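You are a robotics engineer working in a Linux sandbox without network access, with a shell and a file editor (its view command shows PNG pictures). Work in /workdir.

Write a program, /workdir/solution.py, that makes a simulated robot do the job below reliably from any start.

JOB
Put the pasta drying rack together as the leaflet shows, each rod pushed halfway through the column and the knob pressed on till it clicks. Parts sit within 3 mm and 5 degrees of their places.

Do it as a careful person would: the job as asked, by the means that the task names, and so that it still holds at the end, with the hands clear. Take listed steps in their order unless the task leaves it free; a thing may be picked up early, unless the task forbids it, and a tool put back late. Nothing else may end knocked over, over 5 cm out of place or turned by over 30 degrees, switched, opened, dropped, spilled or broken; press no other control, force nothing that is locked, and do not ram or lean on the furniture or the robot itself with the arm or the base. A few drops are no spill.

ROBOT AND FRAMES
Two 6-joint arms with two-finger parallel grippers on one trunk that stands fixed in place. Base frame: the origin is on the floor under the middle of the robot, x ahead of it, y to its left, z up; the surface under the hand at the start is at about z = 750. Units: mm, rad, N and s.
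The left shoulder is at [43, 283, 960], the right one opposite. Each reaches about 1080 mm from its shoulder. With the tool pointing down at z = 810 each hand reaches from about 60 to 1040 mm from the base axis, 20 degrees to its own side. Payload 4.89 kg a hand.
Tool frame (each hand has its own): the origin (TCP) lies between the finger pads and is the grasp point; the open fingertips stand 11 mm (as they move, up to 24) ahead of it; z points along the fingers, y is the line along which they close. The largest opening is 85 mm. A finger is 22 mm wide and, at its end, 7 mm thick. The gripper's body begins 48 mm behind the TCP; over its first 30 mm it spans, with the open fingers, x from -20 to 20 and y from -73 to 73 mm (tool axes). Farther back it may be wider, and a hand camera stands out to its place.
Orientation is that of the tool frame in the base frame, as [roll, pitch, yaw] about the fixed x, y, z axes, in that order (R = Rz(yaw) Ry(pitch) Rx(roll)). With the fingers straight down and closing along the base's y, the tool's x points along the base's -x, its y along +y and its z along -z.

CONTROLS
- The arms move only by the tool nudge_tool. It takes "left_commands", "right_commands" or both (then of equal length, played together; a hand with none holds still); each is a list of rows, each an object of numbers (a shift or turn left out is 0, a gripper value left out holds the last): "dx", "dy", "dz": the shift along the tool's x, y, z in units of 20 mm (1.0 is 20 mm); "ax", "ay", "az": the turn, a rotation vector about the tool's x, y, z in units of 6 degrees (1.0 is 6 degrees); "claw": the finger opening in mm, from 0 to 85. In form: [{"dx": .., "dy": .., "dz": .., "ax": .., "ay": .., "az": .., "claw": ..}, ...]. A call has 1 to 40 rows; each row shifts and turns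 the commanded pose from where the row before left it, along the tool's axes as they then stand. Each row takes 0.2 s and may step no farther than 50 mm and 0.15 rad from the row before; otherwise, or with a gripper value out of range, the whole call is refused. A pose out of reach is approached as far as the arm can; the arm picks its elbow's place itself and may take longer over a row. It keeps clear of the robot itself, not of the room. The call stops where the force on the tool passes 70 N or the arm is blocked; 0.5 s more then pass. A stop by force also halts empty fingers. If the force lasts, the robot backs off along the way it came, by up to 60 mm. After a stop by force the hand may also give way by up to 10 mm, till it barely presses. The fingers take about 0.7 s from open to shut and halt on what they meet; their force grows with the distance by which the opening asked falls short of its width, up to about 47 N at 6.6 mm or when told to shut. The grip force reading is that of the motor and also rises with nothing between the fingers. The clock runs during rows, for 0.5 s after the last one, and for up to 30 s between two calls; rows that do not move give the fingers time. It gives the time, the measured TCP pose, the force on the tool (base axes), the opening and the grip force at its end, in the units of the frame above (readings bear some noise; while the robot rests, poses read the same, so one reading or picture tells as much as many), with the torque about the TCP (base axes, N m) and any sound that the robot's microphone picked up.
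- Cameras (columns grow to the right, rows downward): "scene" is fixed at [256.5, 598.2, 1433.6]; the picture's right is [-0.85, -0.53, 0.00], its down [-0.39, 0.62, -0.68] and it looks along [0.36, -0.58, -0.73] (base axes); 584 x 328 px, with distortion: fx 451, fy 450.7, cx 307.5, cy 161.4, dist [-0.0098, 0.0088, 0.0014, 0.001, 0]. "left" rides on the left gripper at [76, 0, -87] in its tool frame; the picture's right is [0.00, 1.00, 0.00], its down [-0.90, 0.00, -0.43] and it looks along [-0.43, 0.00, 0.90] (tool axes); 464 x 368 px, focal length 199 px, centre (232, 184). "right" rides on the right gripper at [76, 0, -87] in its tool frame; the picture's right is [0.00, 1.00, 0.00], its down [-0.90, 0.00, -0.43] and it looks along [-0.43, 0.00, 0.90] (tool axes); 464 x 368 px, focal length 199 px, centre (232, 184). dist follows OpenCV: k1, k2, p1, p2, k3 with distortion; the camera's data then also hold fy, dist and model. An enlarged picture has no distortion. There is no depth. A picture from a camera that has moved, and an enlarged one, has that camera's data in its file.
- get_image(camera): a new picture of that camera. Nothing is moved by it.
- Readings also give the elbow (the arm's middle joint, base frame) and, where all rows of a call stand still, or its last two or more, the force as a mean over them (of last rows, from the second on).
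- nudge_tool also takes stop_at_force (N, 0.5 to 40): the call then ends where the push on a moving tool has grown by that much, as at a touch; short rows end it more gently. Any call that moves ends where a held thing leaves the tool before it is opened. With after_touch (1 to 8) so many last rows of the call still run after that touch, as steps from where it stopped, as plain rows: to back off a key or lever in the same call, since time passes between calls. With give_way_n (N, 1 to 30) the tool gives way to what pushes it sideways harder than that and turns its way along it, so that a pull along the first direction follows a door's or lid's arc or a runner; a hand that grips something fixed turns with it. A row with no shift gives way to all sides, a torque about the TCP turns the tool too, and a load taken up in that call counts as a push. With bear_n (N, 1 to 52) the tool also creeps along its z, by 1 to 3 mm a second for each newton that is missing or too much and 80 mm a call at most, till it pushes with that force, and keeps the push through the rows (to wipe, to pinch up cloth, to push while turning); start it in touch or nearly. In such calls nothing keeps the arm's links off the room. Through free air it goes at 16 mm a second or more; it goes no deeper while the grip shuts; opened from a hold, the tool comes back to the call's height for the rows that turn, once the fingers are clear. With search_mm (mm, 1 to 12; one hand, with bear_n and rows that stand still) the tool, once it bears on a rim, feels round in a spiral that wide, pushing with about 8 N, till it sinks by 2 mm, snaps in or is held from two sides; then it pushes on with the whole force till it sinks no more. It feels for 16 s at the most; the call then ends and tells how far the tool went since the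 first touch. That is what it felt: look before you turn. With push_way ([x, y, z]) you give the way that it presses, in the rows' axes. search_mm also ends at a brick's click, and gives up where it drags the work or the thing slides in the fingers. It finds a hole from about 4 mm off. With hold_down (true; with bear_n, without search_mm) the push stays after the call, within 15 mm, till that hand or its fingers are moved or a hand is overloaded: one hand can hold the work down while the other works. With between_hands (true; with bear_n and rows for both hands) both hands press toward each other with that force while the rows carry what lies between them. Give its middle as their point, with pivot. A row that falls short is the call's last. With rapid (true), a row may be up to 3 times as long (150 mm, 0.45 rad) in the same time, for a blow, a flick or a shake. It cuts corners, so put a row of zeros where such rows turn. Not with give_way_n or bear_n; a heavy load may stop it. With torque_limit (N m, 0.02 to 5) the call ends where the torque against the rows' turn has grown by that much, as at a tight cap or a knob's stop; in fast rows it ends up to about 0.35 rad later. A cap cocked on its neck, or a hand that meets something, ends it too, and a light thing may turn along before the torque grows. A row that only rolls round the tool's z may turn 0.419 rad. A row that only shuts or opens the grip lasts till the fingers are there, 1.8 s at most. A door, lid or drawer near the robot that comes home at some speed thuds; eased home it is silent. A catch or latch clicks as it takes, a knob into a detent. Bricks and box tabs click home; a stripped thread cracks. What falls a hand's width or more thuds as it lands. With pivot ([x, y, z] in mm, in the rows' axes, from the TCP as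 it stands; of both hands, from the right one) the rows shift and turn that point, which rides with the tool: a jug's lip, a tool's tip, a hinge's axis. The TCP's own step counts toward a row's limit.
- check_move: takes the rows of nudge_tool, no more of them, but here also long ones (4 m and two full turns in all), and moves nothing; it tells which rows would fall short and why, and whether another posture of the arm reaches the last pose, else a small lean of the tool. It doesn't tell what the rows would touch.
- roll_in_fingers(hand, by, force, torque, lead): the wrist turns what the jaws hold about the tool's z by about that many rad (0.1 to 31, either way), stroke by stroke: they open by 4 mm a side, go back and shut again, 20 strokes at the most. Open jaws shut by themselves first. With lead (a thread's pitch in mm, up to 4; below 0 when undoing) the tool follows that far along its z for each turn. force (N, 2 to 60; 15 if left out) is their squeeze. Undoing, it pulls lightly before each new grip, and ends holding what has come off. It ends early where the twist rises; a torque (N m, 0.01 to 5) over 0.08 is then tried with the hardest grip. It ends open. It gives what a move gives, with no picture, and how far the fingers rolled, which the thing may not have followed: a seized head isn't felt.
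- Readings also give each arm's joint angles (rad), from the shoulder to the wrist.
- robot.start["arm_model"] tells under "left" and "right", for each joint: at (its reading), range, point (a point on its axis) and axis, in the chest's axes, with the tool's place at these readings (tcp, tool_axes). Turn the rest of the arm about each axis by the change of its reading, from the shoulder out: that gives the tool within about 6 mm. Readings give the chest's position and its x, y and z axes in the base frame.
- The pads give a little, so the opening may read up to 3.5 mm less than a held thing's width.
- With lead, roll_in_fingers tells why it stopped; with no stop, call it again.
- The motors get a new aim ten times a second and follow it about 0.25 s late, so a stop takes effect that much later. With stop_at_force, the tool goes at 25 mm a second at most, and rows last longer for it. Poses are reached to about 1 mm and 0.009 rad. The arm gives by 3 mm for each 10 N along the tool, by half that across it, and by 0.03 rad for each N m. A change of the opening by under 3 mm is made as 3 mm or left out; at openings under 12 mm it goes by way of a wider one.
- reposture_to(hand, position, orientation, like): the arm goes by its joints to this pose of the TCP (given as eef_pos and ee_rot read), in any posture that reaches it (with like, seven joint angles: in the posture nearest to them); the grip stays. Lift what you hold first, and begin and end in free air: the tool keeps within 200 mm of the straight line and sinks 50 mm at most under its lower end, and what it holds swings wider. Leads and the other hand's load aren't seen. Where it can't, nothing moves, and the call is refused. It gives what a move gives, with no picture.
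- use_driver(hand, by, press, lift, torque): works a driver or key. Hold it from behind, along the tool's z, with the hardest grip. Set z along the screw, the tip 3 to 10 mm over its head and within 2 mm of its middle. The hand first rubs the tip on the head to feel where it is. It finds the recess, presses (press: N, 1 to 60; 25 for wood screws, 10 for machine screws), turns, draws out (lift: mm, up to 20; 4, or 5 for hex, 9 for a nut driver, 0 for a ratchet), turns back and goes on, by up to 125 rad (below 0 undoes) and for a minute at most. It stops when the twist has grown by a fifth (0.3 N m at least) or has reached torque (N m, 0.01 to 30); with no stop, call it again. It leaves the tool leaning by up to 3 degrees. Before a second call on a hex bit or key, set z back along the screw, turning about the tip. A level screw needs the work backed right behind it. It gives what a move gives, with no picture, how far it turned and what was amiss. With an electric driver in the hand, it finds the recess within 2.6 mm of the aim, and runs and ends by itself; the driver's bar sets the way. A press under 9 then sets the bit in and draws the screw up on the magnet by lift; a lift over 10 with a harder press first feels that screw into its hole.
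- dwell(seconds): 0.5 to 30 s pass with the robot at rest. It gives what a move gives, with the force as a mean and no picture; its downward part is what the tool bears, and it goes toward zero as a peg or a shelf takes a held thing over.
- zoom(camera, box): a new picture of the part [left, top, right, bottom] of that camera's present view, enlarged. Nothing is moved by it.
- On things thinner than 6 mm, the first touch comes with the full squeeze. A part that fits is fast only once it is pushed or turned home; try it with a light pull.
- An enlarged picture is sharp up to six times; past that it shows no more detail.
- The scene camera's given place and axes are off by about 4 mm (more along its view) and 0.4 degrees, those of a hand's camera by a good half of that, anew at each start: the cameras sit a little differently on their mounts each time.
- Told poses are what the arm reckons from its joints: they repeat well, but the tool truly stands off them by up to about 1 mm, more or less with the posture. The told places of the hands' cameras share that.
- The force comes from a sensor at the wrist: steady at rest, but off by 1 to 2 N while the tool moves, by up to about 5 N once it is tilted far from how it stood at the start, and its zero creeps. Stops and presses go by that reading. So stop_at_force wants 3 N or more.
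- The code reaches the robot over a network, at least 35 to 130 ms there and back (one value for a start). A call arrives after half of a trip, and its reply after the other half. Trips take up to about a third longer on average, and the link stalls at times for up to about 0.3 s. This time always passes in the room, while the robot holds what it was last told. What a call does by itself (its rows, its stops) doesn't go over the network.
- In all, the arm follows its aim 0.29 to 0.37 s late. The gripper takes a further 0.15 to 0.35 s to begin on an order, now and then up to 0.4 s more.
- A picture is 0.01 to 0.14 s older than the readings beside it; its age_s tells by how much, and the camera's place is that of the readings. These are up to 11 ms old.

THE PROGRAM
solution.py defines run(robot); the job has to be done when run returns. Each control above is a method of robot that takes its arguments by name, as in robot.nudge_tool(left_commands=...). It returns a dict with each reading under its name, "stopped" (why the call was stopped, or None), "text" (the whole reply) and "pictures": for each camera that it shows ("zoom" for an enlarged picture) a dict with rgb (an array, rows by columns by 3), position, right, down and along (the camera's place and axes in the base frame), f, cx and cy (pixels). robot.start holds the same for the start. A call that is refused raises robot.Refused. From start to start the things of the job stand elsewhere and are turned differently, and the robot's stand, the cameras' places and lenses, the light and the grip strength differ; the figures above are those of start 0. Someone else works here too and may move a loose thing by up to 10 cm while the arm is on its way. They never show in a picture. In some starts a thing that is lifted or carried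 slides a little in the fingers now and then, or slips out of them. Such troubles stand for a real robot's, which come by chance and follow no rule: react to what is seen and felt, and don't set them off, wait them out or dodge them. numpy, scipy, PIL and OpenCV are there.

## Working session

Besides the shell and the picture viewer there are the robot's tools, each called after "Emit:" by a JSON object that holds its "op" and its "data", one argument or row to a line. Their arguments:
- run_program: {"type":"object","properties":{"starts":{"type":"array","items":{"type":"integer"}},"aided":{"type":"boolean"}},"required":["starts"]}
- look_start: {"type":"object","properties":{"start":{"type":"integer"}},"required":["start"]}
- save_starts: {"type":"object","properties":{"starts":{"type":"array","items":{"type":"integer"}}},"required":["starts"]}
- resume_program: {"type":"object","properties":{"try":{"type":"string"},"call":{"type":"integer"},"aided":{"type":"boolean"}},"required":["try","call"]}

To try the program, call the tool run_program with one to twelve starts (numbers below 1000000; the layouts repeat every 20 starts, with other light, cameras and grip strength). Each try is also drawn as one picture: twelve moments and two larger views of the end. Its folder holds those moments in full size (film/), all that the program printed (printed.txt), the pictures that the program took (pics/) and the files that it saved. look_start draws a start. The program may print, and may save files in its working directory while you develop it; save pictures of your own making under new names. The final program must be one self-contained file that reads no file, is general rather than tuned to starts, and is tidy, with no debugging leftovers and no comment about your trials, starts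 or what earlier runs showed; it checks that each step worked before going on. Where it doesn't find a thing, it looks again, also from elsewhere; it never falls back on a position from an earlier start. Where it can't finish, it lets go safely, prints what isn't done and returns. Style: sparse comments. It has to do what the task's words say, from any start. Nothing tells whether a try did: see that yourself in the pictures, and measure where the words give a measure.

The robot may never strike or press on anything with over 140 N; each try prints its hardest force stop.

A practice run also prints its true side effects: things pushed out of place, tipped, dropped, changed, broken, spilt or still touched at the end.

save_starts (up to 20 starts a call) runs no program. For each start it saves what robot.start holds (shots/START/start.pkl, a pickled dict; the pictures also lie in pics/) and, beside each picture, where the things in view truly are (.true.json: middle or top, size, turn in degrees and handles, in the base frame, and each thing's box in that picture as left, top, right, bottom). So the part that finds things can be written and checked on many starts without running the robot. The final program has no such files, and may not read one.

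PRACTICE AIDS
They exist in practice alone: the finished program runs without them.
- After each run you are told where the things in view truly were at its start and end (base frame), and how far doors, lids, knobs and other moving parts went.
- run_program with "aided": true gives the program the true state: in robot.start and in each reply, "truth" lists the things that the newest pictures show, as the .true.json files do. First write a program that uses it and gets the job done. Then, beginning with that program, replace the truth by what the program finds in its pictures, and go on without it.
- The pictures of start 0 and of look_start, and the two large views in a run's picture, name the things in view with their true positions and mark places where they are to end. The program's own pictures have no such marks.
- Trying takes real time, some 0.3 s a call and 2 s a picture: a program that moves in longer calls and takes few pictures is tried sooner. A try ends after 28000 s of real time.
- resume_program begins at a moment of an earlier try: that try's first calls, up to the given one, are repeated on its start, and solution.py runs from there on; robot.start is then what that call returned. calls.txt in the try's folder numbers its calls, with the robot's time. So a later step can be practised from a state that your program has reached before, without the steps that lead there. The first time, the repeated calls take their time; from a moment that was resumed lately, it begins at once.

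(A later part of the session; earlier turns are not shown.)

```bash
cd /workdir/dev; cat m4_hand.py; cat m1_parts.py
```

```text
# ---------------------------------------------------------------- hands

class Part:
    """A kind of part: its outline, its width in the fingers, its bulk as balls and how it looks from above."""

    def __init__(self, name, outline, width, balls, bar=None):
        self.name, self.outline, self.width, self.balls, self.bar = name, outline, width, balls, bar
        self.middle = balls[:, :3].mean(0)

    def at(self, pose):
        return Balls(pose(self.balls[:, :3]), self.balls[:, 3])

    def solid(self, pose):
        return Capsule(pose(self.balls[[0, -1], :3]), self.balls[0, 3])


ROD_REST, COLUMN_REST = TABLE + 25, TABLE + 33
FOOT = Part("foot", foot_outline, 170, np.zeros((1, 4)), (TABLE + FOOT_THICK, 170, 170))
COLUMN = Part("column", column_outline, 34, beads(-3 * Z, 252 * Z, 17, 24), (COLUMN_REST, 275, 34))
ROD = Part("rod", rod_outline, 10, beads(-145 * Z, 145 * Z, 5, 42), (ROD_REST, 300, 10))
KNOB = Part("knob", knob_outline, 32, beads(-3 * Z, 0 * Z, 16, 2))
CLUTTER = Box(Pose([800, 0, TABLE]), [600, 900, 50])
APPROACH, LIFT, ARM_BERTH = 60.0, 55 * Z, 30.0
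BEZIER = np.array([((1 - t) ** 3, 3 * t * (1 - t) ** 2, 3 * t * t * (1 - t), t ** 3) for t in np.linspace(0, 1, 41)])


def berths(things):
    return np.array([[thing.berth] for thing in things + [Solid]])


class Hand:
    def __init__(self, cell, name):
        self.cell, self.name, self.arm = cell, name, Arm(name, cell.reading)
        self.aim = self.haven = self.pose
        self.plain, self.mount = cell.reading["pictures"][name], MOUNT
        self.other = self.part = self.held = self.source = self.pinch = None

    def read(self, key):
        return np.array(self.cell.reading[f"{self.name}_{key}"], float)

    @property
    def pose(self):
        return Pose(self.read("eef_pos"), Rotation.from_euler("xyz", self.read("ee_rot")).as_matrix())

    @property
    def joints(self):
        return np.delete(self.read("joint angles"), 2)

    @property
    def opening(self):
        return float(np.clip(self.read("grip_width"), 0, 85))

    def shape(self, part=None, held=None):
        part, held = part or self.part, held or self.held
        if part is None:
            return gripper_balls(self.opening)
        return np.vstack([gripper_balls(part.width), np.c_[held(part.balls[:, :3]), part.balls[:, 3]]])

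    def bulk(self, poses=None, shape=None):
        path = self.joints if poses is None else self.arm.solve_all(poses)
        return Balls(*self.arm.balls(path, self.shape() if shape is None else shape))

    def obstacles(self, skip=()):
        things = {**self.cell.things, "arm": self.other.bulk()}
        things["arm"].berth = ARM_BERTH
        return [thing for name, thing in things.items() if not name.startswith(tuple(skip))]

    def gaps(self, path, shape, things):
        """For each thing, and for the arm itself, the free room at each posture."""
        centres, radii = self.arm.balls(path, shape)
        gaps = [(thing.distance(centres) - 1.15 * radii).min(1) for thing in things]
        front = np.flatnonzero(shape[:, 2] > -140) - len(shape)
        own = norm(centres[:, front, None] - centres[:, None, :14], axis=-1) - radii[front, None] - radii[:14]
        return np.array(gaps + [own.min((1, 2))])

    def cost(self, poses, shape, things):
        path = self.arm.solve_all(poses)
        if path is None:
            return np.inf
        gaps = self.gaps(path, shape, things) / berths(things)
        return np.inf if gaps.min() < 0 else 2 * self.arm.strain(path) + np.exp(-gaps.min(1)).sum()

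    def detour(self, pose):
        q = self.arm.solve(pose)
        return np.inf if q is None else 0.1 * norm(q - self.joints)

    def rate(self, path, shape, things):
        """By how much the path lacks room, its price, and how crowded each of its postures is."""
        gaps, (p, R) = self.gaps(path, shape, things), self.arm.forward(path)[:2]
        steps = norm(np.diff(p, axis=0), axis=1)
        gone = np.r_[0, np.cumsum(steps)]
        needed = np.minimum(gaps[:, :1] + 0.2 * gone, gaps[:, -1:] + 0.2 * (gone[-1] - gone)) - 2
        lack = np.maximum(np.minimum(needed, 1.5 * berths(things)) - gaps, 0).max(1).sum()
        risk = crowding = np.exp(-np.maximum(gaps, 0) / berths(things)).sum(0)
        if self.part:
            risk = crowding + self.cell.fall_risk(p + R @ self.held(self.part.middle))
        price = (risk[1:] + 0.1) @ (steps / 100 + norm(np.diff(path, axis=0), axis=1))
        return lack + 1000 * (not self.arm.allows(path[1:])), price, crowding

    def route(self, goal):
        """A curve in joint angles that keeps well off everything, and what is carried over the table."""
        ends = [self.arm.solve(self.aim), self.arm.solve(goal)]
        if ends[0] is None:
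            ends[0] = self.joints
        if ends[1] is None:
            raise Cramped(f"the {self.name} arm cannot reach there")
        shape, things, random = self.shape(), self.obstacles() + [CLUTTER], self.cell.random

        def swerve(q, boldness):
            via = self.arm.poses(q + random.normal(0, 0.3 * boldness, 6) * [0.5, 0.4, 0.5, 1, 1, 1])[0]
            lifted = self.arm.solve(via + random.uniform(0, 300) * np.sqrt(boldness) * Z)
            return q if lifted is None else q + (lifted - q) * random.uniform(1, 1 + boldness)

        vias, (lack, price, crowding) = ends, (np.inf, np.inf, None)
        for count in range(900):
            if count > 40 and count % 2:
                tried = vias + random.normal(0, random.uniform(0.03, 0.25), (2, 6))
            else:
                tried = [swerve(q, min(count / 40, 1)) for q in ends]
            rating = self.rate(BEZIER @ [ends[0], *tried, ends[1]], shape, things)
            if rating[:2] < (lack, price):
                vias, (lack, price, crowding) = tried, rating
            if not lack and (count > (240 if self.part else 90) or crowding.mean() < 0.05 and not self.part):
                return BEZIER @ [ends[0], *vias, ends[1]], crowding
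        raise Cramped(f"no free way for the {self.name} arm")

    def send(self, rows, **options):
        self.cell.reading = self.cell.robot.nudge_tool(**{f"{self.name}_commands": rows}, **options)
        self.cell.sounds += str(self.cell.reading.get("heard") or "")
        if self.cell.reading["stopped"]:
            self.other.settle()
        return not self.cell.reading["stopped"]

    def settle(self):
        if self.pose.apart(self.aim) > 3:
            self.aim = self.pose

    def play(self, poses, **options):
        poses = poses + poses[-1:] * 2
        for first in range(0, len(poses), 40):
            batch = poses[first:first + 40]
            if not self.send(as_rows(self.aim, batch), **options):
                passed = [pose for a, b in zip([self.aim] + batch, batch) for pose in [a] + line(a, b, 0.5, 0.005)]
                self.aim = min(passed, key=self.pose.apart)
                self.check_grip()
                return False
            self.aim = batch[-1]
        self.check_grip()
        return True

    def slide(self, goal, step=12.0, feel=None):
        """Straight move. With feel it ends at that force and tells whether it got through."""
        if feel:
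            return self.play(line(self.aim, goal, min(step, 5.0), 0.04), stop_at_force=feel)
        if not self.play(line(self.aim, goal, step, 0.06)):
            raise Trouble(f"the {self.name} arm was stopped")
        return True

    def travel(self, goal):
        path, crowding = self.route(goal)
        poses = self.arm.poses(path)
        effort = [max(norm(b.p - a.p) / 36, norm(rotvec(b.R @ a.R.T)) / 0.12) for a, b in zip(poses, poses[1:])]
        effort = np.r_[0, np.cumsum(effort * np.clip(1 + 3 * crowding[1:], 1.5 if self.part else 1, 2))]
        count = int(effort[-1]) + 4
        pace = np.cumsum(np.minimum(np.minimum(np.arange(count) + 1, count - np.arange(count)), 4))
        marks = np.interp(pace[:-1] / pace[-1] * effort[-1], effort, np.arange(len(poses)))
        steps = [poses[int(m)].toward(poses[min(int(m) + 1, len(poses) - 1)], m % 1) for m in marks]
        try:
            arrived = self.play(steps + [goal])
        finally:
            self.settle()
            self.haven = self.aim
        if not arrived or self.pose.apart(goal) > 25:
            raise Trouble(f"the {self.name} arm did not get through")

    def bring(self, point, target, along=None):
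        """Shifts until that point of the tool reads as at the target, since the arm follows its aim only coarsely."""
        for _ in range(3):
            miss = target - self.pose(point)
            if along is not None:
                miss = (miss @ along) * along
            if norm(miss) < 0.7:
                return
            self.slide(self.aim + 0.8 * miss)

    def claw(self, opening):
        if opening:
            self.part = None
        if abs(opening - self.opening) > 3:
            self.send([{"claw": opening}, {}, {}])

    def release(self, part):
        self.claw(part.width + 18)
        self.haven = self.aim.back(APPROACH)
        self.slide(self.haven)

    def grips(self, part):
        return -4.5 < self.opening - part.width < 3

    def check_grip(self):
        if self.part and not self.grips(self.part):
            part, self.part = self.part, None
            self.cell.note_dropped(part, self.pose(self.held(part.middle)))
            raise Lost(f"the {part.name} has slipped out of the fingers")

    def park(self):
        rest = Pose([480, -480 * self.arm.side, 1080], DOWN)
        if self.pose.apart(rest) > 10:
            self.travel(rest)

    def picture(self):
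        self.plain = self.cell.robot.get_image(camera=self.name)["pictures"][self.name]
        return self.plain

    def view(self, picture):
        blockers = {name: part.at(self.cell.rack @ pose) for name, (part, pose) in self.cell.fitted.items()}
        blockers["arm"] = self.other.bulk(shape=gripper_balls(self.other.opening))
        return View(picture, self.pose, self.mount, self.opening, blockers)

    def look(self):
        return self.view(self.picture())

    def zoom(self, points, margin):
        view, points = self.view(self.plain), np.atleast_2d(points)
        uv = np.clip(view.project(points), 0, view.size)
        extent = np.ptp(uv, axis=0) + 2 * margin * view.scale(points.mean(0))
        half = view.size * np.clip((extent / view.size).max(), 1 / 6, 1) / 2
        middle = np.clip((uv.min(0) + uv.max(0)) / 2, half, view.size - half)
        box = [int(round(edge)) for edge in np.r_[middle - half, middle + half]]
        return self.view(self.cell.robot.zoom(camera=self.name, box=box)["pictures"]["zoom"])

    def calibrate(self, pictures):
        views = [GripperView(picture, Pose(), MOUNT, 85) for picture in pictures]
        seen, _ = fit(views, gripper_outline, MOUNT, (5, 5, 9, 0.35, 0.35, 0.35), count=3000)
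        self.mount = MOUNT @ seen.inv() @ MOUNT

    def peer(self, points, distance, slants=(0, 20, 35), bearings=circle(8), elsewhere=False):
        """Takes the camera to where it has the points in the clear part of its picture."""
        if self.pinch:
            self.cell.unsteady()
        things, shape, options = self.obstacles() + [CLUTTER], gripper_balls(85), []
        screens = self.obstacles(skip=("table", "foot", "board", "tray", "rod", "knob", "fitted"))
        points = np.atleast_2d(points)
        for slant in rad(slants):
            for bearing in bearings if slant else [0]:
                way = slanted(slant, bearing)
                eye = points.mean(0) + distance * way
                sights = np.linspace(points, eye, 40)[5:]
                hidden = np.min([thing.distance(sights) for thing in screens], axis=(0, 1)) < 20
                price = abs(slant - rad(slants[0])) + hidden.sum() + 2 * (elsewhere and norm(eye - self.pose(MOUNT.p)) < 120)
                for spin in circle(8):
                    R = frame(-way, heading(spin)) @ rot(Y * rad(10))
                    pose = Pose(eye - R @ MOUNT.p, R)
                    options.append((price + self.detour(pose) + self.cost([pose], shape, things), pose))
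        self.travel(self.cell.cheapest(options, "to look from"))
        self.claw(85)


# ---------------------------------------------------------------- parts
# Turned parts have their axis along z. The column's origin is its shoulder, the foot's the mouth of its mortise.

TABLE = 750.0
FOOT_HALF, FOOT_THICK = 85.0, 24.0
MORTISE_ENDS = np.array([[(x, y, 0) for x in (-9.5, -8.5, 8.5, 9.5)] for y in range(-5, 6)])
COLUMN_RADIUS, COLUMN_TOP, PEG, TENON = 17.0, 260.0, 9.0, 20.0
ROD_HALF, ROD_RADIUS, ROD_RINGS, HOLE_RADIUS = 150.0, 5.0, 21.0, 5.25
HOLES = [Pose([0, 0, 140 + 20 * k], frame(heading(rad(105 + 30 * k)), Z)) for k in range(6)]
KNOB_BASE, KNOB_LYING = 19.0, rad(80)
KNOB_SEAT = Pose((COLUMN_TOP + KNOB_BASE) * Z)

COLUMN_PROFILE = np.array([(0, 0), (0, 17), (260, 17), (260, 5), (269, 4.8), (269, 0)])
ROD_PROFILE = np.array([(-150, 0), (-150, 3.2), (-145.5, 5), (145.5, 5), (150, 3.2), (150, 0)])
KNOB_PROFILE = np.array([(-19, 0), (-19, 13), (-11, 13), (-11, 12), (-7.5, 14.3), (-3, 16), (3.5, 16),
                         (9.5, 12.8), (14, 8.2), (14, 0)])
TRAY_RAILS, TRAY_PITCH = 90.0, 40.0
LEAFLET_HALF, LEAFLET_SLOPE = 210.0, np.array([136.0, 0, 265.0])

MOUNT = Pose([75.8, 0, -86.6], frame(np.array([-0.4303, 0, 0.9027]), Y))
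OPEN_GRIPPER_EDGES = np.array([
    (4.9, -42.5, 11.05, -6.4, -42.5, 11.0), (-10.25, -42.5, 6.6, -10.3, -42.5, -24.5),
    (9.6, -48.6, 10.4, 9.85, -44.7, 9.5), (16.7, -28.65, -49.5, 16.5, -20.4, -59.05),
    (10.15, -14.3, -47.8, 10.15, -7.8, -47.8), (10.3, -6.4, -48.3, 10.1, -1.05, -49.65),
    (7.6, -55.4, -5.3, 7.7, -55.4, -20.75), (7.3, -62.35, -31.35, 6.9, -68.05, -32.85),
    (12.4, -72.8, -36.9, 12.55, -73.45, -40.0), (11.05, -49.1, 6.8, 11.05, -49.15, 1.5)])


# An outline has one row for each edge point that the eye sees: its place, its tangent,
# and 1 where it belongs to a telling feature (an end, a hole) rather than to a long side.

def straight(a, b, spacing=5.0, telling=0):
    a, b = np.asarray(a, float), np.asarray(b, float)
    count = max(int(norm(b - a) / spacing), 2)
    points = a + np.outer((np.arange(count) + 0.5) / count, b - a)
    return np.c_[points, np.tile(np.r_[unit(b - a), telling], (count, 1))]


def ring(z, radius, count=36):
    out = np.array([heading(a) for a in circle(count)])
    return np.c_[radius * out + z * Z, np.cross(Z, out), np.ones(count)]


def turned_outline(profile, eye, spacing):
    normals = unit(np.diff(profile, axis=0)[:, ::-1] * [-1, 1])
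    parts = []
    for i, (nz, nr) in enumerate(normals):
        (z0, r0), (z1, r1) = profile[i:i + 2]
        graze = (nr * r0 - nz * (eye[2] - z0)) / max(nr * norm(eye[:2]), 1e-9)
        if abs(graze) < 1:
            for side in (-1, 1):
                out = heading(azimuth(eye) + side * np.arccos(graze))
                parts.append(straight(r0 * out + z0 * Z, r1 * out + z1 * Z, spacing, z1 - z0 < 20))
        pz, pr = normals[i - 1]
        if i and pr * nz - pz * nr > 0:
            rim = ring(z0, r0)
            outward = rim[:, :2] @ eye[:2] / r0 - r0
            before, after = pr * outward + pz * (eye[2] - z0) > 0, nr * outward + nz * (eye[2] - z0) > 0
            parts.append(rim[before | after if pr * nr + pz * nz < 0.2 else before ^ after])
    outline = np.vstack(parts)
    sight = outline[:, None, :3] + unit(eye - outline[:, :3])[:, None] * np.arange(1.0, 36, 1.5)[:, None]
    solid = np.interp(sight[..., 2], *profile.T, left=0, right=0)
    return outline[(norm(sight[..., :2], axis=-1) > solid - 0.1).all(1)]


def rod_outline(eye):
    return turned_outline(ROD_PROFILE, eye, 4.0)


def rod_sides(eye):
    outline = rod_outline(eye)
    return outline[np.abs(outline[:, 2]) < ROD_HALF - 10]


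def rod_tail(eye):
    outline = turned_outline(ROD_PROFILE, eye, 2.0)
    return outline[outline[:, 2] < -60]


def ringed_outline(eye):
    rings = np.vstack([ring(side * ROD_RINGS, ROD_RADIUS) for side in (-1, 1)])
    return np.vstack([rod_outline(eye), rings[unit(rings[:, :2]) @ unit(eye[:2]) > 0.5]])


def spokes_outline(eye):
    parts = [(hole, rod_outline(hole.inv()(eye))) for hole in HOLES]
    return np.vstack([np.c_[hole(rows[:, :3]), rows[:, 3:6] @ hole.R.T, rows[:, 6]][np.abs(rows[:, 2]) > 50]
                      for hole, rows in parts])


def knob_outline(eye):
    outline = turned_outline(KNOB_PROFILE, eye, 2.0)
    return np.vstack([outline, ring(-KNOB_BASE, 5.2, 16)]) if unit(eye + KNOB_BASE * Z)[2] < -0.4 else outline


def shaft_outline(eye):
    return turned_outline(COLUMN_PROFILE, eye, 4.0)


def column_outline(eye):
    parts = [shaft_outline(eye)]
    for hole in HOLES:
        for side in (-1, 1):
            rim = ring(0, HOLE_RADIUS, 24)
            rim[:, 2] = side * np.sqrt(COLUMN_RADIUS ** 2 - rim[:, 1] ** 2)
            points = hole(rim[:, :3])
            rim[:, :6] = np.c_[points, unit(np.roll(points, 1, 0) - np.roll(points, -1, 0))]
            parts.append(rim[(unit(points * [1, 1, 0]) * unit(eye - points)).sum(1) > 0.4])
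    return np.vstack(parts)


def foot_outline(eye):
    parts = []
    for out in (X, Y, -X, -Y):
        middle, along = (FOOT_HALF - 0.3) * out, (FOOT_HALF - 4) * np.cross(Z, out)
        if eye @ out > FOOT_HALF:
            middle = middle - FOOT_THICK * Z
        parts.append(straight(middle - along, middle + along, telling=1))
    return np.vstack(parts)


def gripper_outline(eye):
    edges = np.vstack([OPEN_GRIPPER_EDGES, OPEN_GRIPPER_EDGES * [1, -1, 1, 1, -1, 1]])
    return np.vstack([straight(*MOUNT.inv()(edge.reshape(2, 3)), norm(edge[3:] - edge[:3]) / 8.5, 1) for edge in edges])
```

```bash
cd /workdir/dev; cat m0_head.py m3_vision.py; cat dbg.py tD.py show.sh
```

```text
"""Assembles the pasta drying rack: column into the foot, six rods from the bottom up, then the knob."""
from contextlib import suppress
from copy import copy
from functools import partial
from itertools import product

import cv2
import numpy as np
from scipy import ndimage
from scipy.spatial.distance import cdist
from scipy.spatial.transform import Rotation

X, Y, Z = np.eye(3)


def unit(v):
    v = np.asarray(v, float)
    return v / np.maximum(np.linalg.norm(v, axis=-1, keepdims=True), 1e-12)


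def rot(vector):
    return Rotation.from_rotvec(vector).as_matrix()


def rotvec(matrix):
    return Rotation.from_matrix(matrix).as_rotvec()


def heading(angle):
    return np.array([np.cos(angle), np.sin(angle), 0.0])


def slanted(slant, bearing):
    return np.cos(slant) * Z + np.sin(slant) * heading(bearing)


def circle(count):
    return np.arange(count) * 2 * np.pi / count


def azimuth(v):
    return float(np.arctan2(v[1], v[0]))


def wrap(angle, period=2 * np.pi):
    return (angle + period / 2) % period - period / 2


def between(a, b):
    return float(np.arccos(np.clip(unit(a) @ unit(b), -1, 1)))


def frame(z, x):
    z = unit(z)
    x = unit(x - z * (x @ z))
    return np.c_[x, np.cross(z, x), z]


norm, rad = np.linalg.norm, np.radians


class Pose:
    def __init__(self, p=(0, 0, 0), R=None):
        self.p = np.array(p, float)
        self.R = np.eye(3) if R is None else np.array(R, float)
        self.x, self.y, self.z = self.R.T

    def __matmul__(self, other):
        return Pose(self(other.p), self.R @ other.R)

    def __call__(self, points):
        return np.asarray(points, float) @ self.R.T + self.p

    def __add__(self, shift):
        return Pose(self.p + shift, self.R)

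    def inv(self):
        return Pose(-self.p @ self.R, self.R.T)

    def back(self, distance):
        return self + -distance * self.z

    def apart(self, other, lever=100.0):
        return norm(self.p - other.p) + lever * norm(rotvec(self.R @ other.R.T))

    def turned(self, vector, about):
        turn = rot(vector)
        return Pose(about + turn @ (self.p - about), turn @ self.R)

    def nudged(self, six):
        return self @ Pose(six[:3], rot(six[3:6]))

    def toward(self, other, share):
        return Pose(self.p + share * (other.p - self.p), rot(share * rotvec(other.R @ self.R.T)) @ self.R)


# ---------------------------------------------------------------- seeing

def sample(image, uv):
    uv = np.clip(uv, -1e4, 1e4).astype(np.float32)
    return cv2.remap(image, uv[..., 0], uv[..., 1], cv2.INTER_LINEAR, borderValue=0)


def doubled(normal):
    nx, ny = normal.T
    return np.c_[nx * nx - ny * ny, 2 * nx * ny]


class View:
    """A hand camera's picture, placed by the tool's reading and the camera's measured mount."""

    def __init__(self, picture, tool, mount, opening, blockers=()):
        self.rgb = picture["rgb"].astype(np.float32)
        self.tone = cv2.GaussianBlur(16 * np.sqrt(self.rgb + 10), (0, 0), 0.7)
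        self.size = np.array(self.rgb.shape[1::-1])
        self.f, self.centre = picture["f"], np.array([picture["cx"], picture["cy"]]) - 0.5
        self.tool, self.camera, self.opening, self.blockers = tool, tool @ mount, opening, dict(blockers)
        self.fields = {}

    def project(self, points):
        local = self.camera.inv()(points)
        return self.centre + self.f * local[..., :2] / np.maximum(local[..., 2:], 1.0)

    def rays(self, uv):
        flat = (np.asarray(uv, float) - self.centre) / self.f
        return unit(flat @ self.camera.R[:, :2].T + self.camera.z)

    def on_level(self, uv, height):
        rays = self.rays(uv)
        return self.camera.p + rays * (height - self.camera.p[2]) / np.minimum(rays[..., 2:], -0.02)

    def pixels(self):
        return np.stack(np.meshgrid(*map(np.arange, self.size)), axis=-1)

    def scale(self, point):
        return self.f / max((point - self.camera.p) @ self.camera.z, 30.0)

    def sees(self, points):
        uv = self.project(points)
        seen = ((uv > 3) & (uv < self.size - 4)).all(-1)
        eye, local = self.tool.inv()(self.camera.p), self.tool.inv()(points)
        tip, inner = fingertip(self.opening), self.opening / 2
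        for x in (12, 0, -11):
            share = (x - eye[0]) / np.minimum(local[..., 0] - eye[0], -1e-6)
            y, z = (eye[i] + share * (local[..., i] - eye[i]) for i in (1, 2))
            gap = np.interp(z, [-80, tip - 42, tip - 37], [7, inner + 2, inner - 0.3])
            outer = inner + np.interp(tip - z, [0, 16, 34, 46, 70], [9, 15, 17, 40, 62])
            seen &= ~((share < 1) & (z < tip + 1) & ((np.abs(y) > gap) & (np.abs(y) < outer) | (z < -46)))
        return seen

    def clear(self, points):
        seen, sight = self.sees(points), points - self.camera.p
        for balls in self.blockers.values():
            centres = balls.centres - self.camera.p
            share = np.clip(sight @ centres.T / (sight ** 2).sum(1, keepdims=True), 0, 1)
            seen &= (norm(share[..., None] * sight[:, None] - centres, axis=2) > balls.radii + 1.5).all(1)
        return seen

    def unblocked(self):
        mask = np.ones(self.size[::-1], np.uint8)
        for balls in self.blockers.values():
            for centre, radius in zip(balls.centres, balls.radii):
                if (centre - self.camera.p) @ self.camera.z > 30:
                    cv2.circle(mask, tuple(map(int, self.project(centre))), int(radius * self.scale(centre)) + 2, 0, -1)
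        return mask > 0

    def without(self, name):
        view = copy(self)
        view.blockers = {key: balls for key, balls in self.blockers.items() if key != name}
        return view

    def visible(self, outline, pose):
        rows = outline(pose.inv()(self.camera.p))
        return rows[self.clear(pose(rows[:, :3]))]

    def contour(self, rows, pose):
        uv = self.project(pose(rows[:, :3]))
        along = unit(self.project(pose(rows[:, :3] + 0.1 * rows[:, 3:6])) - uv)
        return uv, along[:, ::-1] * [1, -1]

    def edge_field(self, blur):
        """Edge directions as doubled angles, so that clutter averages out when blurred."""
        if blur not in self.fields:
            gy, gx = np.gradient(self.tone, axis=(0, 1))
            xx, yy, xy = (gx * gx).sum(2), (gy * gy).sum(2), (gx * gy).sum(2)
            field = np.dstack([xx - yy, 2 * xy]) / (xx + yy + 50)[..., None]
            self.fields[blur] = cv2.GaussianBlur(field, (0, 0), blur) * np.float32(np.hypot(1, blur / 1.5))
        return self.fields[blur]

    def edges(self, uv, normal, span):
        steps = np.arange(-span - 1, span + 1.01, 0.5)
        across = uv[:, None] + steps[:, None] * normal[:, None]
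        along = (normal[:, ::-1] * [1, -1])[:, None]
        shade = sum(sample(self.tone, np.clip(across + k * along, 0, self.size - 1)) for k in (-1, 0, 1)) / 3
        slope = norm(ndimage.gaussian_filter1d(shade, 1.2, axis=1, order=1, mode="nearest"), axis=2) * 2
        a, b, c = slope[:, :-2], slope[:, 1:-1], slope[:, 2:]
        peaks = np.where((b >= a) & (b > c) & (b > 2.5), b ** 0.7 * np.exp(-0.7 * (steps[1:-1] / span) ** 2), 0)
        best = np.arange(len(uv)), peaks.argmax(1)
        offset = steps[1:-1][best[1]] + np.clip(0.25 * (a - c)[best] / np.minimum((a - 2 * b + c)[best], -1e-6), -1, 1)
        found = uv + offset[:, None] * normal
        grain = unit(sample(self.edge_field(1), found[None])[0])
        return found, (peaks[best] > 0) & ((grain * doubled(normal)).sum(1) > 0.6)


class GripperView(View):
    def sees(self, points):
        return np.ones(points.shape[:-1], bool)


def scatter(guess, changes, points):
    turns = Rotation.from_rotvec(changes[:, 3:]).as_matrix()
    return guess(points @ turns.transpose(0, 2, 1) + changes[:, None, :3])


def evolve(score, reach, count):
    random = np.random.default_rng(0)
    changes = np.vstack([np.zeros(6), random.uniform(-1, 1, (count, 6)), random.normal(0, 0.2, (count // 4, 6))])
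    for spread in (0.2, 0.1, 0.05, 0.025, 0.012):
        scores = score(changes * reach, spread) - 0.01 * (changes ** 2).sum(1)
        best = changes[np.argsort(-scores)[:20]]
        changes = np.vstack([best, np.repeat(best, 20, 0) + random.normal(0, spread, (400, 6))])
    return best[0] * reach, scores.max()


def search(views, outline, guess, reach, pivot=None, count=2000):
    """The pose within reach (mm and degrees, in the pivot's axes) whose outline lies best on edges."""
    reach, pivot = np.r_[reach[:3], rad(reach[3:])], pivot or guess
    back, marks = pivot.inv() @ guess, []
    for view in views:
        rows = view.visible(outline, guess)
        if len(rows) > 5:
            wanted = doubled(view.contour(rows, guess)[1])
            telling = rows[:, 6] > 0
            weight = np.where(telling, 1 / max(telling.sum(), 25), 1 / max((~telling).sum(), 25))
            points = back(rows[:, :3])
            swing = norm(view.project(scatter(pivot, np.diag(reach), points)) - view.project(pivot(points)), axis=2)
            marks.append((view, points, wanted * (weight / weight.sum())[:, None], np.median(swing, axis=1).max()))

    def score(changes, spread):
        total = np.zeros(len(changes))
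        for view, points, wanted, swing in marks:
            field = view.edge_field(int(np.clip(round(0.6 * spread * swing), 1, 4)))
            total += (sample(field, view.project(scatter(pivot, changes, points))) * wanted).sum((1, 2))
        return total / len(views)

    change, best = evolve(score, reach, count)
    return pivot.nudged(change) @ back, best


def fit(views, outline, guess, reach, pivot=None, count=2000):
    """Searches, then settles on the edges. Gives the pose and its support."""
    pivot = pivot or guess
    back = pivot.inv() @ guess
    start = pivot.inv() @ search(views, outline, guess, reach, pivot, count)[0] @ back.inv()
    # Pictures from other postures than the last may be off by the arm's own error.
    slack = [0.6 * v.scale(pivot.p) if norm(v.camera.p - views[-1].camera.p) > 2 else 1e-3 for v in views]
    sigma = np.maximum(np.r_[np.array(reach[:3]) / 2, rad(reach[3:]) / 2, np.repeat(slack, 2)], 1e-6)
    x = np.r_[start.p, rotvec(start.R), np.zeros(2 * len(views))]

    def misses(x, marks):
        pose = pivot.nudged(x) @ back
        return [((view.project(pose(rows[:, :3])) + x[6 + 2 * i:8 + 2 * i] - found) * normal).sum(1) + 99 * ~seen
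                for i, view, rows, found, normal, seen in marks]

    for span in (4.0, 2.5, 2.0):
        pose, marks = pivot.nudged(x) @ back, []
        for i, view in enumerate(views):
            rows = view.visible(outline, pose)
            if len(rows) < 8:
                return pose, 0.0
            uv, normal = view.contour(rows, pose)
            found, seen = view.edges(uv + x[6 + 2 * i:8 + 2 * i], normal, span)
            marks.append((i, view, rows, found, normal, seen))
        miss = np.concatenate(misses(x, marks))
        slope = np.array([np.concatenate(misses(x + d, marks)) - miss for d in np.diag(sigma) * 0.01]).T * 100
        step = np.zeros(len(x))
        for _ in range(12):
            weight = 250 / max(len(miss), 60) / (1 + ((miss + slope @ step) / (0.35 * span)) ** 2) ** 2
            step = -np.linalg.solve((slope.T * weight) @ slope + np.eye(len(x)), (slope.T * weight) @ miss + x / sigma)
        x = x + step * sigma
    pose = pivot.nudged(x) @ back
    return pose, support(views, outline, pose, x[6:].reshape(-1, 2))


def support(views, outline, pose, shifts=(0,)):
    """The share of the outline that lies on edges: of its telling features or of its sides, whichever is less."""
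    hits, telling = [], []
    for view, shift in zip(views, shifts):
        rows = view.visible(outline, pose)
        if len(rows) < 8:
            return 0.0
        uv, normal = view.contour(rows, pose)
        found, seen = view.edges(uv + shift, normal, 2.0)
        hits.append(seen & (norm(found - uv - shift, axis=1) < max(1.2, 0.5 * view.scale(pose.p))))
        telling.append(rows[:, 6] > 0)
    hits, telling = np.concatenate(hits), np.concatenate(telling)
    return float(min(hits[group].mean() for group in (telling, ~telling) if group.sum() > 3))


def greenness(view):
    r, g, b = cv2.split(cv2.GaussianBlur(view.rgb, (0, 0), 1))
    return (g > 1.1 * r + 3) & (b > 0.9 * r) & (b < 1.25 * g)


def table_outline(views):
    points = []
    for view in views:
        ground = view.on_level(view.pixels(), TABLE)
        green = ndimage.binary_opening(greenness(view) & (norm(ground[..., :2], axis=-1) < 1500), iterations=3)
        labels, _ = ndimage.label(green)
        points.append(ground[green & (np.bincount(labels.ravel())[labels] > 2500)][::5, :2])
    points = np.vstack(points).astype(np.float32)
    if len(points) < 100:
        raise Trouble("the table is not in sight")
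    return cv2.convexHull(points)[:, 0].astype(float)


def bare_spots(view):
    grid = np.array([(x, y, TABLE) for x in range(350, 900, 30) for y in range(-690, 700, 30)])
    around = grid[:, None] + [radius * heading(angle) for radius in (25, 50, 75) for angle in circle(16)]
    return grid[sample(greenness(view).astype(np.float32), view.project(around)).mean(1) > 0.95]


def depth_inside(polygon, points):
    sides = unit(np.roll(polygon, -1, 0) - polygon)
    inward = sides[:, ::-1] * [-1, 1]
    return (points[..., :2] @ inward.T - (polygon * inward).sum(1)).min(-1)


def leaflet_border(margin):
    up, rows = unit(LEAFLET_SLOPE), np.linspace(0.05, 0.95, 12)[:, None]
    across = (2 * rows - 1) * LEAFLET_HALF * Y
    return np.stack([across - margin * up, rows * LEAFLET_SLOPE + (LEAFLET_HALF + margin) * Y,
                     rows * LEAFLET_SLOPE - (LEAFLET_HALF + margin) * Y, across + LEAFLET_SLOPE + margin * up])


def find_leaflet(views):
    guess = Pose([900, 0, TABLE])
    pale = []
    for view in views:
        rgb = cv2.medianBlur(view.rgb, 5)
        tint = np.ptp(rgb, axis=2) / (rgb.max(2) + 1)
        paper = np.clip((rgb.min(2) - 70) / 50, 0, 1) * np.clip((0.3 - tint) / 0.1, 0, 1) * ~greenness(view)
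        pale.append(((paper - 0.5) * view.sees(view.camera.p + 400 * view.rays(view.pixels()))).astype(np.float32))

    def score(changes, spread):
        total = np.zeros(len(changes))
        for margin, weight in ((-50, 0.4), (-12, 0.6), (12, -1.0)):
            points = scatter(guess, changes, leaflet_border(margin).reshape(-1, 3))
            for view, paper in zip(views, pale):
                total += weight * sample(cv2.GaussianBlur(paper, (0, 0), 20 * spread + 1), view.project(points)).mean(1)
        return 4 * total / len(views)

    change, best = evolve(score, np.array([250, 450, 0, 0, 0, 0.5]), 5000)
    return guess.nudged(change) if best > 1.2 else None


def find_bars(view, usable, height, length, width):
    """Pale rectangles that lie level at that height, best first, as (score, middle, direction)."""
    thin = width < 20
    shade = (view.rgb[..., 0] + view.rgb[..., 2]) / 2 if thin else view.rgb[..., 0]
    layers = np.dstack([np.where(usable, shade, 0), np.where(usable, shade, 255)]).astype(np.float32)
    cell = 2.0 if thin else 3.0
    inset, outset = (round(d / cell) for d in (max(width / 2 - 14, 0), width / 2 + 5 + width / 14))
    span = round(length / cell) | 1

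    def scan(middle, half, yaw):
        axes = rot(Z * yaw)
        extent = np.ceil(np.abs(axes[:2, :2].T) @ half / cell).astype(int)
        corner = middle - cell * axes[:, :2] @ extent
        lens = np.array([[view.f, 0, view.centre[0]], [0, view.f, view.centre[1]], [0, 0, 1]])
        warp = lens @ view.camera.R.T @ np.c_[cell * axes[:, :2], corner - view.camera.p]
        inner, outer = cv2.split(cv2.warpPerspective(layers, warp, tuple(2 * extent + 1),
                                                     flags=cv2.INTER_LINEAR | cv2.WARP_INVERSE_MAP))
        inner = cv2.dilate(inner, np.ones((3, 1))) if thin else cv2.erode(inner, np.ones((5, 3)))
        step = np.minimum(*(np.roll(inner, s * inset, 0) - np.roll(outer, s * outset, 0) for s in (-1, 1)))
        ridge = np.maximum(step, 0) ** 2 / (step ** 2 + 500)
        within, around = (cv2.blur(ridge, (n, 3), borderType=cv2.BORDER_CONSTANT) * n for n in (span, span + 30))
        score = (2 * within - around) / span
        rows, columns = np.nonzero((score > 0.3) & (score == cv2.dilate(score, np.ones((9, 41)))))
        return [(score[r, c], corner + cell * axes[:, :2] @ [c, r], yaw) for r, c in zip(rows, columns)]

    ground = view.on_level(view.pixels()[usable], height)
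    if len(ground) < 100:
        return []
    low, high = ground.min(0), ground.max(0)
    coarse = rad(2.5 if thin else 5)
    hits = [hit for yaw in np.arange(0, np.pi, coarse) for hit in scan((low + high) / 2, (high - low)[:2] / 2 + 9, yaw)]
    bars = []
    for _, middle, yaw in sorted(hits, key=lambda hit: -hit[0]):
        if len(bars) < 9 and all(norm(np.cross(middle - m, d)) > width + 2 or norm(middle - m) > length / 2
                                 or abs(heading(yaw) @ d) < 0.97 for _, m, d in bars):
            near = [hit for turn in np.linspace(-0.6, 0.6, 7) * coarse
                    for hit in scan(middle, np.full(2, length / 2 + 60), yaw + turn)
                    if norm(np.cross(hit[1] - middle, heading(yaw))) < 8]
            if near:
                score, middle, yaw = max(near, key=lambda hit: hit[0])
                bars.append((score, middle, heading(yaw)))
    return sorted(bars, key=lambda bar: -bar[0])


def red_blobs(view, usable):
    """Red patches as large as the knob, best first, as (score, place in the picture)."""
    r, g, b = cv2.split(cv2.GaussianBlur(view.rgb, (0, 0), 0.8))
    red = (r > 1.6 * g + 8) & (np.abs(g - b) < 0.3 * (r - g)) & usable
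    blobs = []
    for contour in cv2.findContours(red.astype(np.uint8), cv2.RETR_EXTERNAL, cv2.CHAIN_APPROX_NONE)[0]:
        m = cv2.moments(cv2.convexHull(contour))
        if m["m00"] > 15:
            uv = np.array([m["m10"], m["m01"]]) / m["m00"]
            size = m["m00"] * (view.rays(uv) @ view.camera.z) / (850 * view.scale(view.on_level(uv, TABLE + 22)) ** 2)
            if 0.3 < size < 1.8:
                blobs.append((1 - abs(np.log(size)), uv))
    return sorted(blobs, key=lambda blob: -blob[0])


def find_rings(view, rod):
    """The point midway between the two dark rings of a rod that lies along that line, or None."""
    step = 0.25
    along, gap = np.arange(-ROD_HALF, ROD_HALF, step), round(ROD_RINGS / step)
    arc = ROD_RADIUS * np.array([heading(azimuth(rod.inv()(view.camera.p)) + a) for a in np.linspace(-0.8, 0.8, 13)])
    skin = rod(arc[:, None] + np.outer(along, Z))
    shade = sample(view.tone, view.project(skin)).mean((0, 2))
    dark = np.minimum(np.roll(shade, 6), np.roll(shade, -6)) - shade
    vote = np.where(view.clear(skin[6]), np.sqrt(np.maximum(dark, 3)) - 3, 0)
    score = ndimage.gaussian_filter1d(np.roll(vote, gap) + np.roll(vote, -gap), 1) - np.abs(along) / 150
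    return rod(along[score.argmax()] * Z) if score.max() > 0.3 else None


def crossing(origins, rays):
    flats = [np.eye(3) - np.outer(ray, ray) for ray in rays]
    return np.linalg.solve(sum(flats), sum(flat @ origin for flat, origin in zip(flats, origins)))


# ======== dev only ========
import pickle as _pk, sys as _sys, time as _time, traceback as _tb
from PIL import Image as _Im
np.set_printoptions(suppress=True, linewidth=200, precision=1)
_S = dict(n=0, call=0, ims=[], truth=None)
def _log(*a):
    with open('dbg.txt', 'a') as f: print(*a, file=f)
def _six(a, b):
    d = a.inv() @ b
    return np.r_[d.p, np.degrees(rotvec(d.R))]
def _where():
    f = _sys._getframe(2); o = []
    while f and len(o) < 3:
        n = f.f_code.co_name
        if n not in ('send', 'play', '<genexpr>', '<listcomp>', 'picture', 'f', '<lambda>', 'with_either', '_play2', 'fit_fitted', '_rod_offset'): o.append(n)
        f = f.f_back
    return '<'.join(o)
_fit = fit
def fit(views, outline, guess, reach, pivot=None, count=2000):
    P, q = _fit(views, outline, guess, reach, pivot, count)
    _S['n'] += 1; pv = pivot or guess
    _log('  FIT %d %s %s q=%.2f' % (_S['n'], _where(), outline.__name__[:-8], q), 'd', _six(pv, P @ guess.inv() @ pv), 'at', P.p, 'z', P.z.round(3).tolist())
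    for v in views:
        im = v.rgb.astype(np.uint8).copy()
        for u in v.project(P(v.visible(outline, P)[:, :3])): cv2.circle(im, (int(round(u[0])), int(round(u[1]))), 1, (0, 80, 255), -1)
        cv2.putText(im, '%d %s %.2f' % (_S['n'], _where()[:30], q), (3, 16), 0, .55, (255, 0, 255), 2)
        _S['ims'].append(im)
    _Im.fromarray(np.hstack(_S['ims'][-len(views):])).save('fit%03d.jpg' % _S['n'], quality=88); _S['ims'] = []
    pp = lambda p: None if p is None else (p.p, p.R)
    _S.setdefault('fits', []).append(dict(n=_S['n'], where=_where(), outline=outline.__name__, guess=pp(guess), reach=reach, pivot=pp(pivot), count=count, got=pp(P), q=q,
        views=[dict(id=v.pid, tool=pp(v.tool), camera=pp(v.camera), opening=v.opening, blockers=[(b.centres, b.radii) for b in v.blockers.values()]) for v in views]))
    return P, q
_sup = support
def support(views, outline, pose, shifts=None):
    if shifts is not None: return _sup(views, outline, pose, shifts)
    q = _sup(views, outline, pose); _log('  SUP', _where(), outline.__name__[:-8], 'q=%.2f' % q); return q
_vi = View.__init__
def _view_init(self, picture, *a, **k):
    _vi(self, picture, *a, **k); self.pid = picture.get('pid')
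View.__init__ = _view_init
def _trouble_init(self, *a):
    Exception.__init__(self, *a); _log('  TROUBLE', a, _where())
Trouble.__init__ = _trouble_init
class _Spy:
    def __init__(s, r):
        s.r = r; s.start = r.start; s.Refused = r.Refused; s.pics = {}
        for c, p in r.start['pictures'].items(): s.keep(p, '0' + c)
    def keep(s, p, pid):
        p['pid'] = pid; s.pics[pid] = dict(png=cv2.imencode('.png', p['rgb'])[1], f=p['f'], cx=p['cx'], cy=p['cy'])
    def __getattr__(s, name):
        def f(**k):
            _S['call'] += 1
            l = getattr(s.r, name)(**k)
            if name == 'nudge_tool':
                h = 'left' if 'left_commands' in k else 'right'; o = 'right' if h == 'left' else 'left'
                _log('%d t=%.0f %s %s n=%d' % (_S['call'], l['time'], h[0].upper(), _where(), len(k[h + '_commands'])), l[h + '_eef_pos'], 'F', l[h + '_ft_force'], 'w', l[h + '_grip_width'],
                      ('Fo %s' % l[o + '_ft_force']) if norm(l[o + '_ft_force']) > 4 else '', ('STOP ' + l['stopped'][:110]) if l['stopped'] else '', ('HEARD ' + str(l['heard'])) if l.get('heard') else '')
                _S.setdefault('moves', []).append(dict(call=_S['call'], hand=h, rows=k[h + '_commands'], **{n: l[n] for n in l if n.endswith(('angles', 'eef_pos', 'ee_rot', 'width', 'force', 'moment'))}))
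            for p in (l.get('pictures') or {}).values(): s.keep(p, _S['call'])
            if l.get('truth') and name != 'nudge_tool':
                _S['truth'] = l['truth']; _log('    truth', [(t['name'][-4:], *map(int, t['centre']), int(t['yaw']), t['tilt']) for t in l['truth'] if 'board' not in t['name'] and 'leaf' not in t['name'] and not ('rod' in t['name'] and t['centre'][2] == 775)])
            return l
        return f
_ro = Job.rod_offset
def _rod_offset(self, k, hand):
    o = _ro(self, k, hand); t = _S['truth']; h = self.rack @ HOLES[k]; tr = ''
    if t:
        c = [x for x in t if x['name'] == 'rack column']; r = [x for x in t if x['name'] == 'drying rod' and abs(x['centre'][2] - h.p[2]) < 8]
        if c and r: tr = 'true %.1f' % ((np.array(r[0]['centre']) - c[0]['centre']) @ h.z)
    _log('  OFFSET', k + 1, o if o is None else round(o, 1), tr, _where()); return o
Job.rod_offset = _rod_offset
_spot = Cell.spot
def _spot2(self, part, view):
    o = _spot(self, part, view); v = view; pp = lambda p: (p.p, p.R)
    _log('  SPOT', v.pid, part.name, [(round(float(s), 2), int(p.p[0]), int(p.p[1]), int(np.degrees(azimuth(p.z)))) for s, p in o[:9]])
    _S.setdefault('spots', {})[v.pid] = dict(views=[dict(id=v.pid, tool=pp(v.tool), camera=pp(v.camera), opening=v.opening, blockers=[(b.centres, b.radii) for b in v.blockers.values()])])
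    return o
Cell.spot = _spot2
_run = run
def run(robot):
    spy = _Spy(robot); t = _time.process_time()
    try: _run(spy)
    except Exception as e: _log('CRASH', _tb.format_exc()); print('CRASH', repr(e))
    _log('cpu', round(_time.process_time() - t), 'calls', _S['call'], 'pics', len(spy.pics))
    _pk.dump(dict(pics=spy.pics, fits=_S.get('fits'), moves=_S.get('moves'), spots=_S.get('spots')), open('log.pkl', 'wb'))


# test hook: let go of parts in mid-carry
_D = dict(rng=None, left=None)
_play = Hand.play
def _play2(self, poses, **options):
    if _D['rng'] is None:
        _D['rng'] = np.random.default_rng(int(self.plain['rgb'].sum()) + SEED); _D['left'] = dict(DROPS)
    caller = _sys._getframe(1)
    if self.part and caller.f_code.co_name == 'travel' and len(poses) > 12 and _D['left'][self.part.name][0] > 0:
        n, p = _D['left'][self.part.name]
        if _D['rng'].random() < p:
            _D['left'][self.part.name] = n - 1, p
            i = int(_D['rng'].integers(1, min(len(poses), 38)))
            rows = as_rows(self.aim, poses[:i + 2]); rows[i - 1]['claw'] = self.part.width + 8
            self.send(rows); self.aim = poses[len(rows) - 1]; self.send([{'claw': 0}, {}, {}])
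            _log('  TROUBLE-HOOK dropped', self.part.name, self.pose(self.held(self.part.middle)), 'depth', int(depth_inside(self.cell.table, self.pose(self.held(self.part.middle)))))
            self.check_grip()
    return _play(self, poses, **options)
Hand.play = _play2
#!/bin/bash
grep -h -v truth /workdir/runs/$1/dbg.txt | grep -E "${2:-FIT|OFFSET|SUP|STOP|TROUBLE|HEARD|Fo |Error|line|cpu}" | sed -e 's/<run//g' -e 's/the force on the tool changed.*li/feel/' -e 's/  */ /g' | cut -c1-${3:-150}
```

```bash
cd /workdir/dev; ./show.sh 017_start0 'insert_column|stand_column|seated' 190 | head -70
```

```text
 FIT 4 study_column<locate<insert_column shaft q=0.72 d [ 0.1 1.7 2.2 -0.9 -0. 0. ] at [474.5 306.5 783.1] z [0.997, 0.071, -0.0]
 FIT 5 study_column<locate<insert_column shaft q=0.49 d [ 0.5 1.9 12.3 -0.9 -0. 0. ] at [734. 325. 783.5] z [-0.997, -0.071, 0.0]
 FIT 6 study_column<locate<insert_column column q=0.87 d [ 0. -0. -0. -0. 0. 0.4] at [474.6 306.5 783.2] z [0.997, 0.071, -0.0]
 FIT 7 study_column<locate<insert_column column q=0.20 d [ 0. -0. 0.1 0. 0. 0.5] at [734. 325. 783.5] z [-0.997, -0.071, 0.0]
 FIT 8 take<insert_column<stand_column column q=0.89 d [ 0.2 0.1 -0.2 0. 0.1 0. ] at [474.7 306.6 783.1] z [0.997, 0.071, -0.001]
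 SUP take<insert_column<stand_column column q=0.92
19 t=38 L slide<take<insert_column n=4 [587.3, 313.8, 821.9] F [-0.9, -1.1, -0.1] w 52.4 
20 t=41 L slide<take<insert_column n=11 [567.1, 313.5, 787.1] F [-0.6, -1.5, -0.4] w 52.4 
21 t=42 L claw<take<insert_column n=3 [567.1, 313.3, 787.2] F [-0.6, -1.2, -0.5] w 33.2 
22 t=45 L slide<take<insert_column n=9 [567.0, 313.7, 841.5] F [-1.1, -1.7, -2.8] w 33.2 
23 t=54 L travel<insert_column<stand_column n=35 [635.8, 86.9, 921.8] F [-1.8, -0.9, -1.0] w 33.2 
24 t=59 R travel<peer<insert_column n=21 [519.9, -7.0, 1015.5] F [1.9, 0.3, -1.6] w 85.1 
 FIT 9 measure_held<insert_column<stand_column column q=0.66 d [ 1. -0.2 -0.7 -0.6 1.1 -0.1] at [635.6 83.9 828.7] z [-0.002, -0.004, 1.0]
 FIT 10 measure_held<insert_column<stand_column column q=0.20 d [ 0.6 -0. 1.2 -1. 0.9 0.2] at [633.8 54.7 834.5] z [0.03, 0.483, 0.875]
 FIT 11 measure_held<insert_column<stand_column column q=0.24 d [ 0.5 -0. -1.2 0.4 0.1 -0.1] at [633.1 65.3 831.2] z [0.042, 0.355, 0.934]
 FIT 12 measure_held<insert_column<stand_column column q=0.70 d [ 0.7 -0.1 -1.2 -1. 1.3 -0.4] at [635.3 82.8 829.4] z [0.006, 0.004, 1.0]
 FIT 13 measure_held<insert_column<stand_column column q=0.68 d [ 1. -0.2 -0.4 -0.8 1.2 -0.1] at [635.5 83.9 828.8] z [-0.001, -0.003, 1.0]
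 FIT 14 measure_held<insert_column<stand_column column q=0.75 d [ 1.6 -0.1 -1.2 -0.3 0.7 -0.5] at [635.4 82.8 829.4] z [0.0, 0.001, 1.0]
 FIT 15 measure_held<insert_column<stand_column column q=0.19 d [ 0.4 0.1 0.6 -0.2 -0.3 -0.1] at [635.8 88. 819.7] z [-0.011, -0.268, 0.963]
 FIT 16 measure_held<insert_column<stand_column column q=0.23 d [-2.2 -0.1 -1.5 -0.6 -0.7 1.5] at [640.3 140.4 876.4] z [-0.062, -0.67, 0.74]
 FIT 17 insert_column<stand_column<attempt foot q=0.95 d [-0.7 -1.9 0. 0. 0. 0.1] at [635.2 84.5 774. ] z [-0.0, 0.0, 1.0]
27 t=62 L slide<insert_column<stand_column n=5 [635.7, 87.3, 890.9] F [-2.2, -1.2, -1.3] w 33.2 
28 t=64 L slide<bring<insert_column n=3 [635.7, 87.2, 890.5] F [-2.3, -1.1, -1.3] w 33.2 
29 t=65 L slide<bring<insert_column n=3 [634.9, 88.1, 891.2] F [-2.0, -1.1, -1.6] w 33.2 
30 t=67 L slide<insert_column<stand_column n=18 [635.4, 88.4, 883.8] F [-1.9, -1.2, 0.0] w 33.2 STOP stopped in row 9 (left hand): feel 
31 t=69 L slide<insert_column<stand_column n=3 [635.2, 88.2, 891.5] F [-2.3, -0.9, -1.8] w 33.2 
32 t=70 L slide<bring<insert_column n=3 [634.6, 89.0, 891.0] F [-2.1, -0.6, -1.5] w 33.2 
33 t=72 L slide<insert_column<stand_column n=18 [635.4, 87.8, 883.6] F [-2.6, -2.3, 1.0] w 33.2 STOP stopped in row 8 (left hand): feel 
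34 t=74 L slide<insert_column<stand_column n=3 [634.8, 88.7, 891.4] F [-2.4, -0.9, -2.0] w 33.2 
35 t=75 L slide<bring<insert_column n=3 [634.2, 89.6, 891.4] F [-2.7, -1.1, -1.5] w 33.2 
36 t=77 L slide<bring<insert_column n=3 [633.9, 88.2, 890.9] F [-3.0, -0.8, -2.0] w 33.2 
37 t=79 L slide<insert_column<stand_column n=18 [635.1, 88.4, 883.8] F [-1.9, -1.9, 0.3] w 33.2 STOP stopped in row 8 (left hand): feel 
38 t=80 L slide<insert_column<stand_column n=3 [633.5, 88.5, 890.5] F [-2.6, -0.8, -1.9] w 33.2 
39 t=82 L slide<bring<insert_column n=3 [634.2, 87.0, 890.9] F [-2.5, -0.8, -1.9] w 33.2 
40 t=83 L slide<bring<insert_column n=3 [633.3, 86.3, 891.5] F [-2.3, -0.7, -1.5] w 33.2 
41 t=85 L slide<insert_column<stand_column n=18 [634.3, 87.3, 883.8] F [-2.2, -0.8, 0.6] w 33.2 STOP stopped in row 9 (left hand): feel 
42 t=87 L slide<insert_column<stand_column n=3 [633.7, 86.7, 891.3] F [-2.5, -0.6, -1.8] w 33.2 
43 t=88 L slide<bring<insert_column n=3 [634.0, 85.6, 891.0] F [-2.1, -0.3, -2.0] w 33.2 
44 t=90 L slide<bring<insert_column n=3 [635.0, 86.2, 891.6] F [-2.6, -0.7, -1.6] w 33.2 
45 t=92 L slide<insert_column<stand_column n=18 [635.2, 87.2, 883.6] F [-2.5, -1.2, 0.1] w 33.2 STOP stopped in row 9 (left hand): feel 
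46 t=93 L slide<insert_column<stand_column n=3 [635.6, 86.4, 891.3] F [-2.6, -0.8, -2.1] w 33.2 
47 t=95 L slide<bring<insert_column n=3 [636.4, 87.0, 890.7] F [-2.7, -1.0, -1.8] w 33.2 
48 t=96 L slide<bring<insert_column n=3 [636.7, 88.3, 891.6] F [-2.5, -1.1, -1.7] w 33.2 
49 t=97 L slide<bring<insert_column n=3 [636.4, 86.8, 891.3] F [-2.4, -0.9, -1.5] w 33.2 
50 t=100 L slide<insert_column<stand_column n=18 [637.1, 87.0, 883.0] F [-3.2, 0.1, -3.5] w 33.2 STOP stopped in row 9 (left hand): feel 
51 t=101 L slide<insert_column<stand_column n=3 [636.6, 86.6, 891.7] F [-2.4, -0.7, -2.0] w 33.2 
52 t=102 L slide<bring<insert_column n=3 [636.7, 88.6, 891.3] F [-2.4, -0.9, -1.9] w 33.2 
53 t=106 L slide<insert_column<stand_column n=18 [636.4, 88.4, 866.2] F [-2.7, -1.6, 0.4] w 33.2 STOP stopped in row 15 (left hand): the force on the tool changed by as much as was asked; th
54 t=108 L claw<release<insert_column n=3 [636.4, 88.5, 866.2] F [-2.4, -0.9, 0.0] w 51.9 
55 t=110 L slide<release<insert_column n=7 [641.6, 141.0, 896.1] F [-2.4, -1.0, 0.0] w 51.9 
 FIT 18 seated<inspect<stand_column column q=0.78 d [-0.8 -1.9 -0.3 -0.2 0.2 -0.9] at [635.9 85.3 773.7] z [-0.004, -0.003, 1.0]
58 t=118 R travel<park<stand_column n=21 [479.6, -480.9, 1081.3] F [0.3, 0.3, -0.2] w 85.1 
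```

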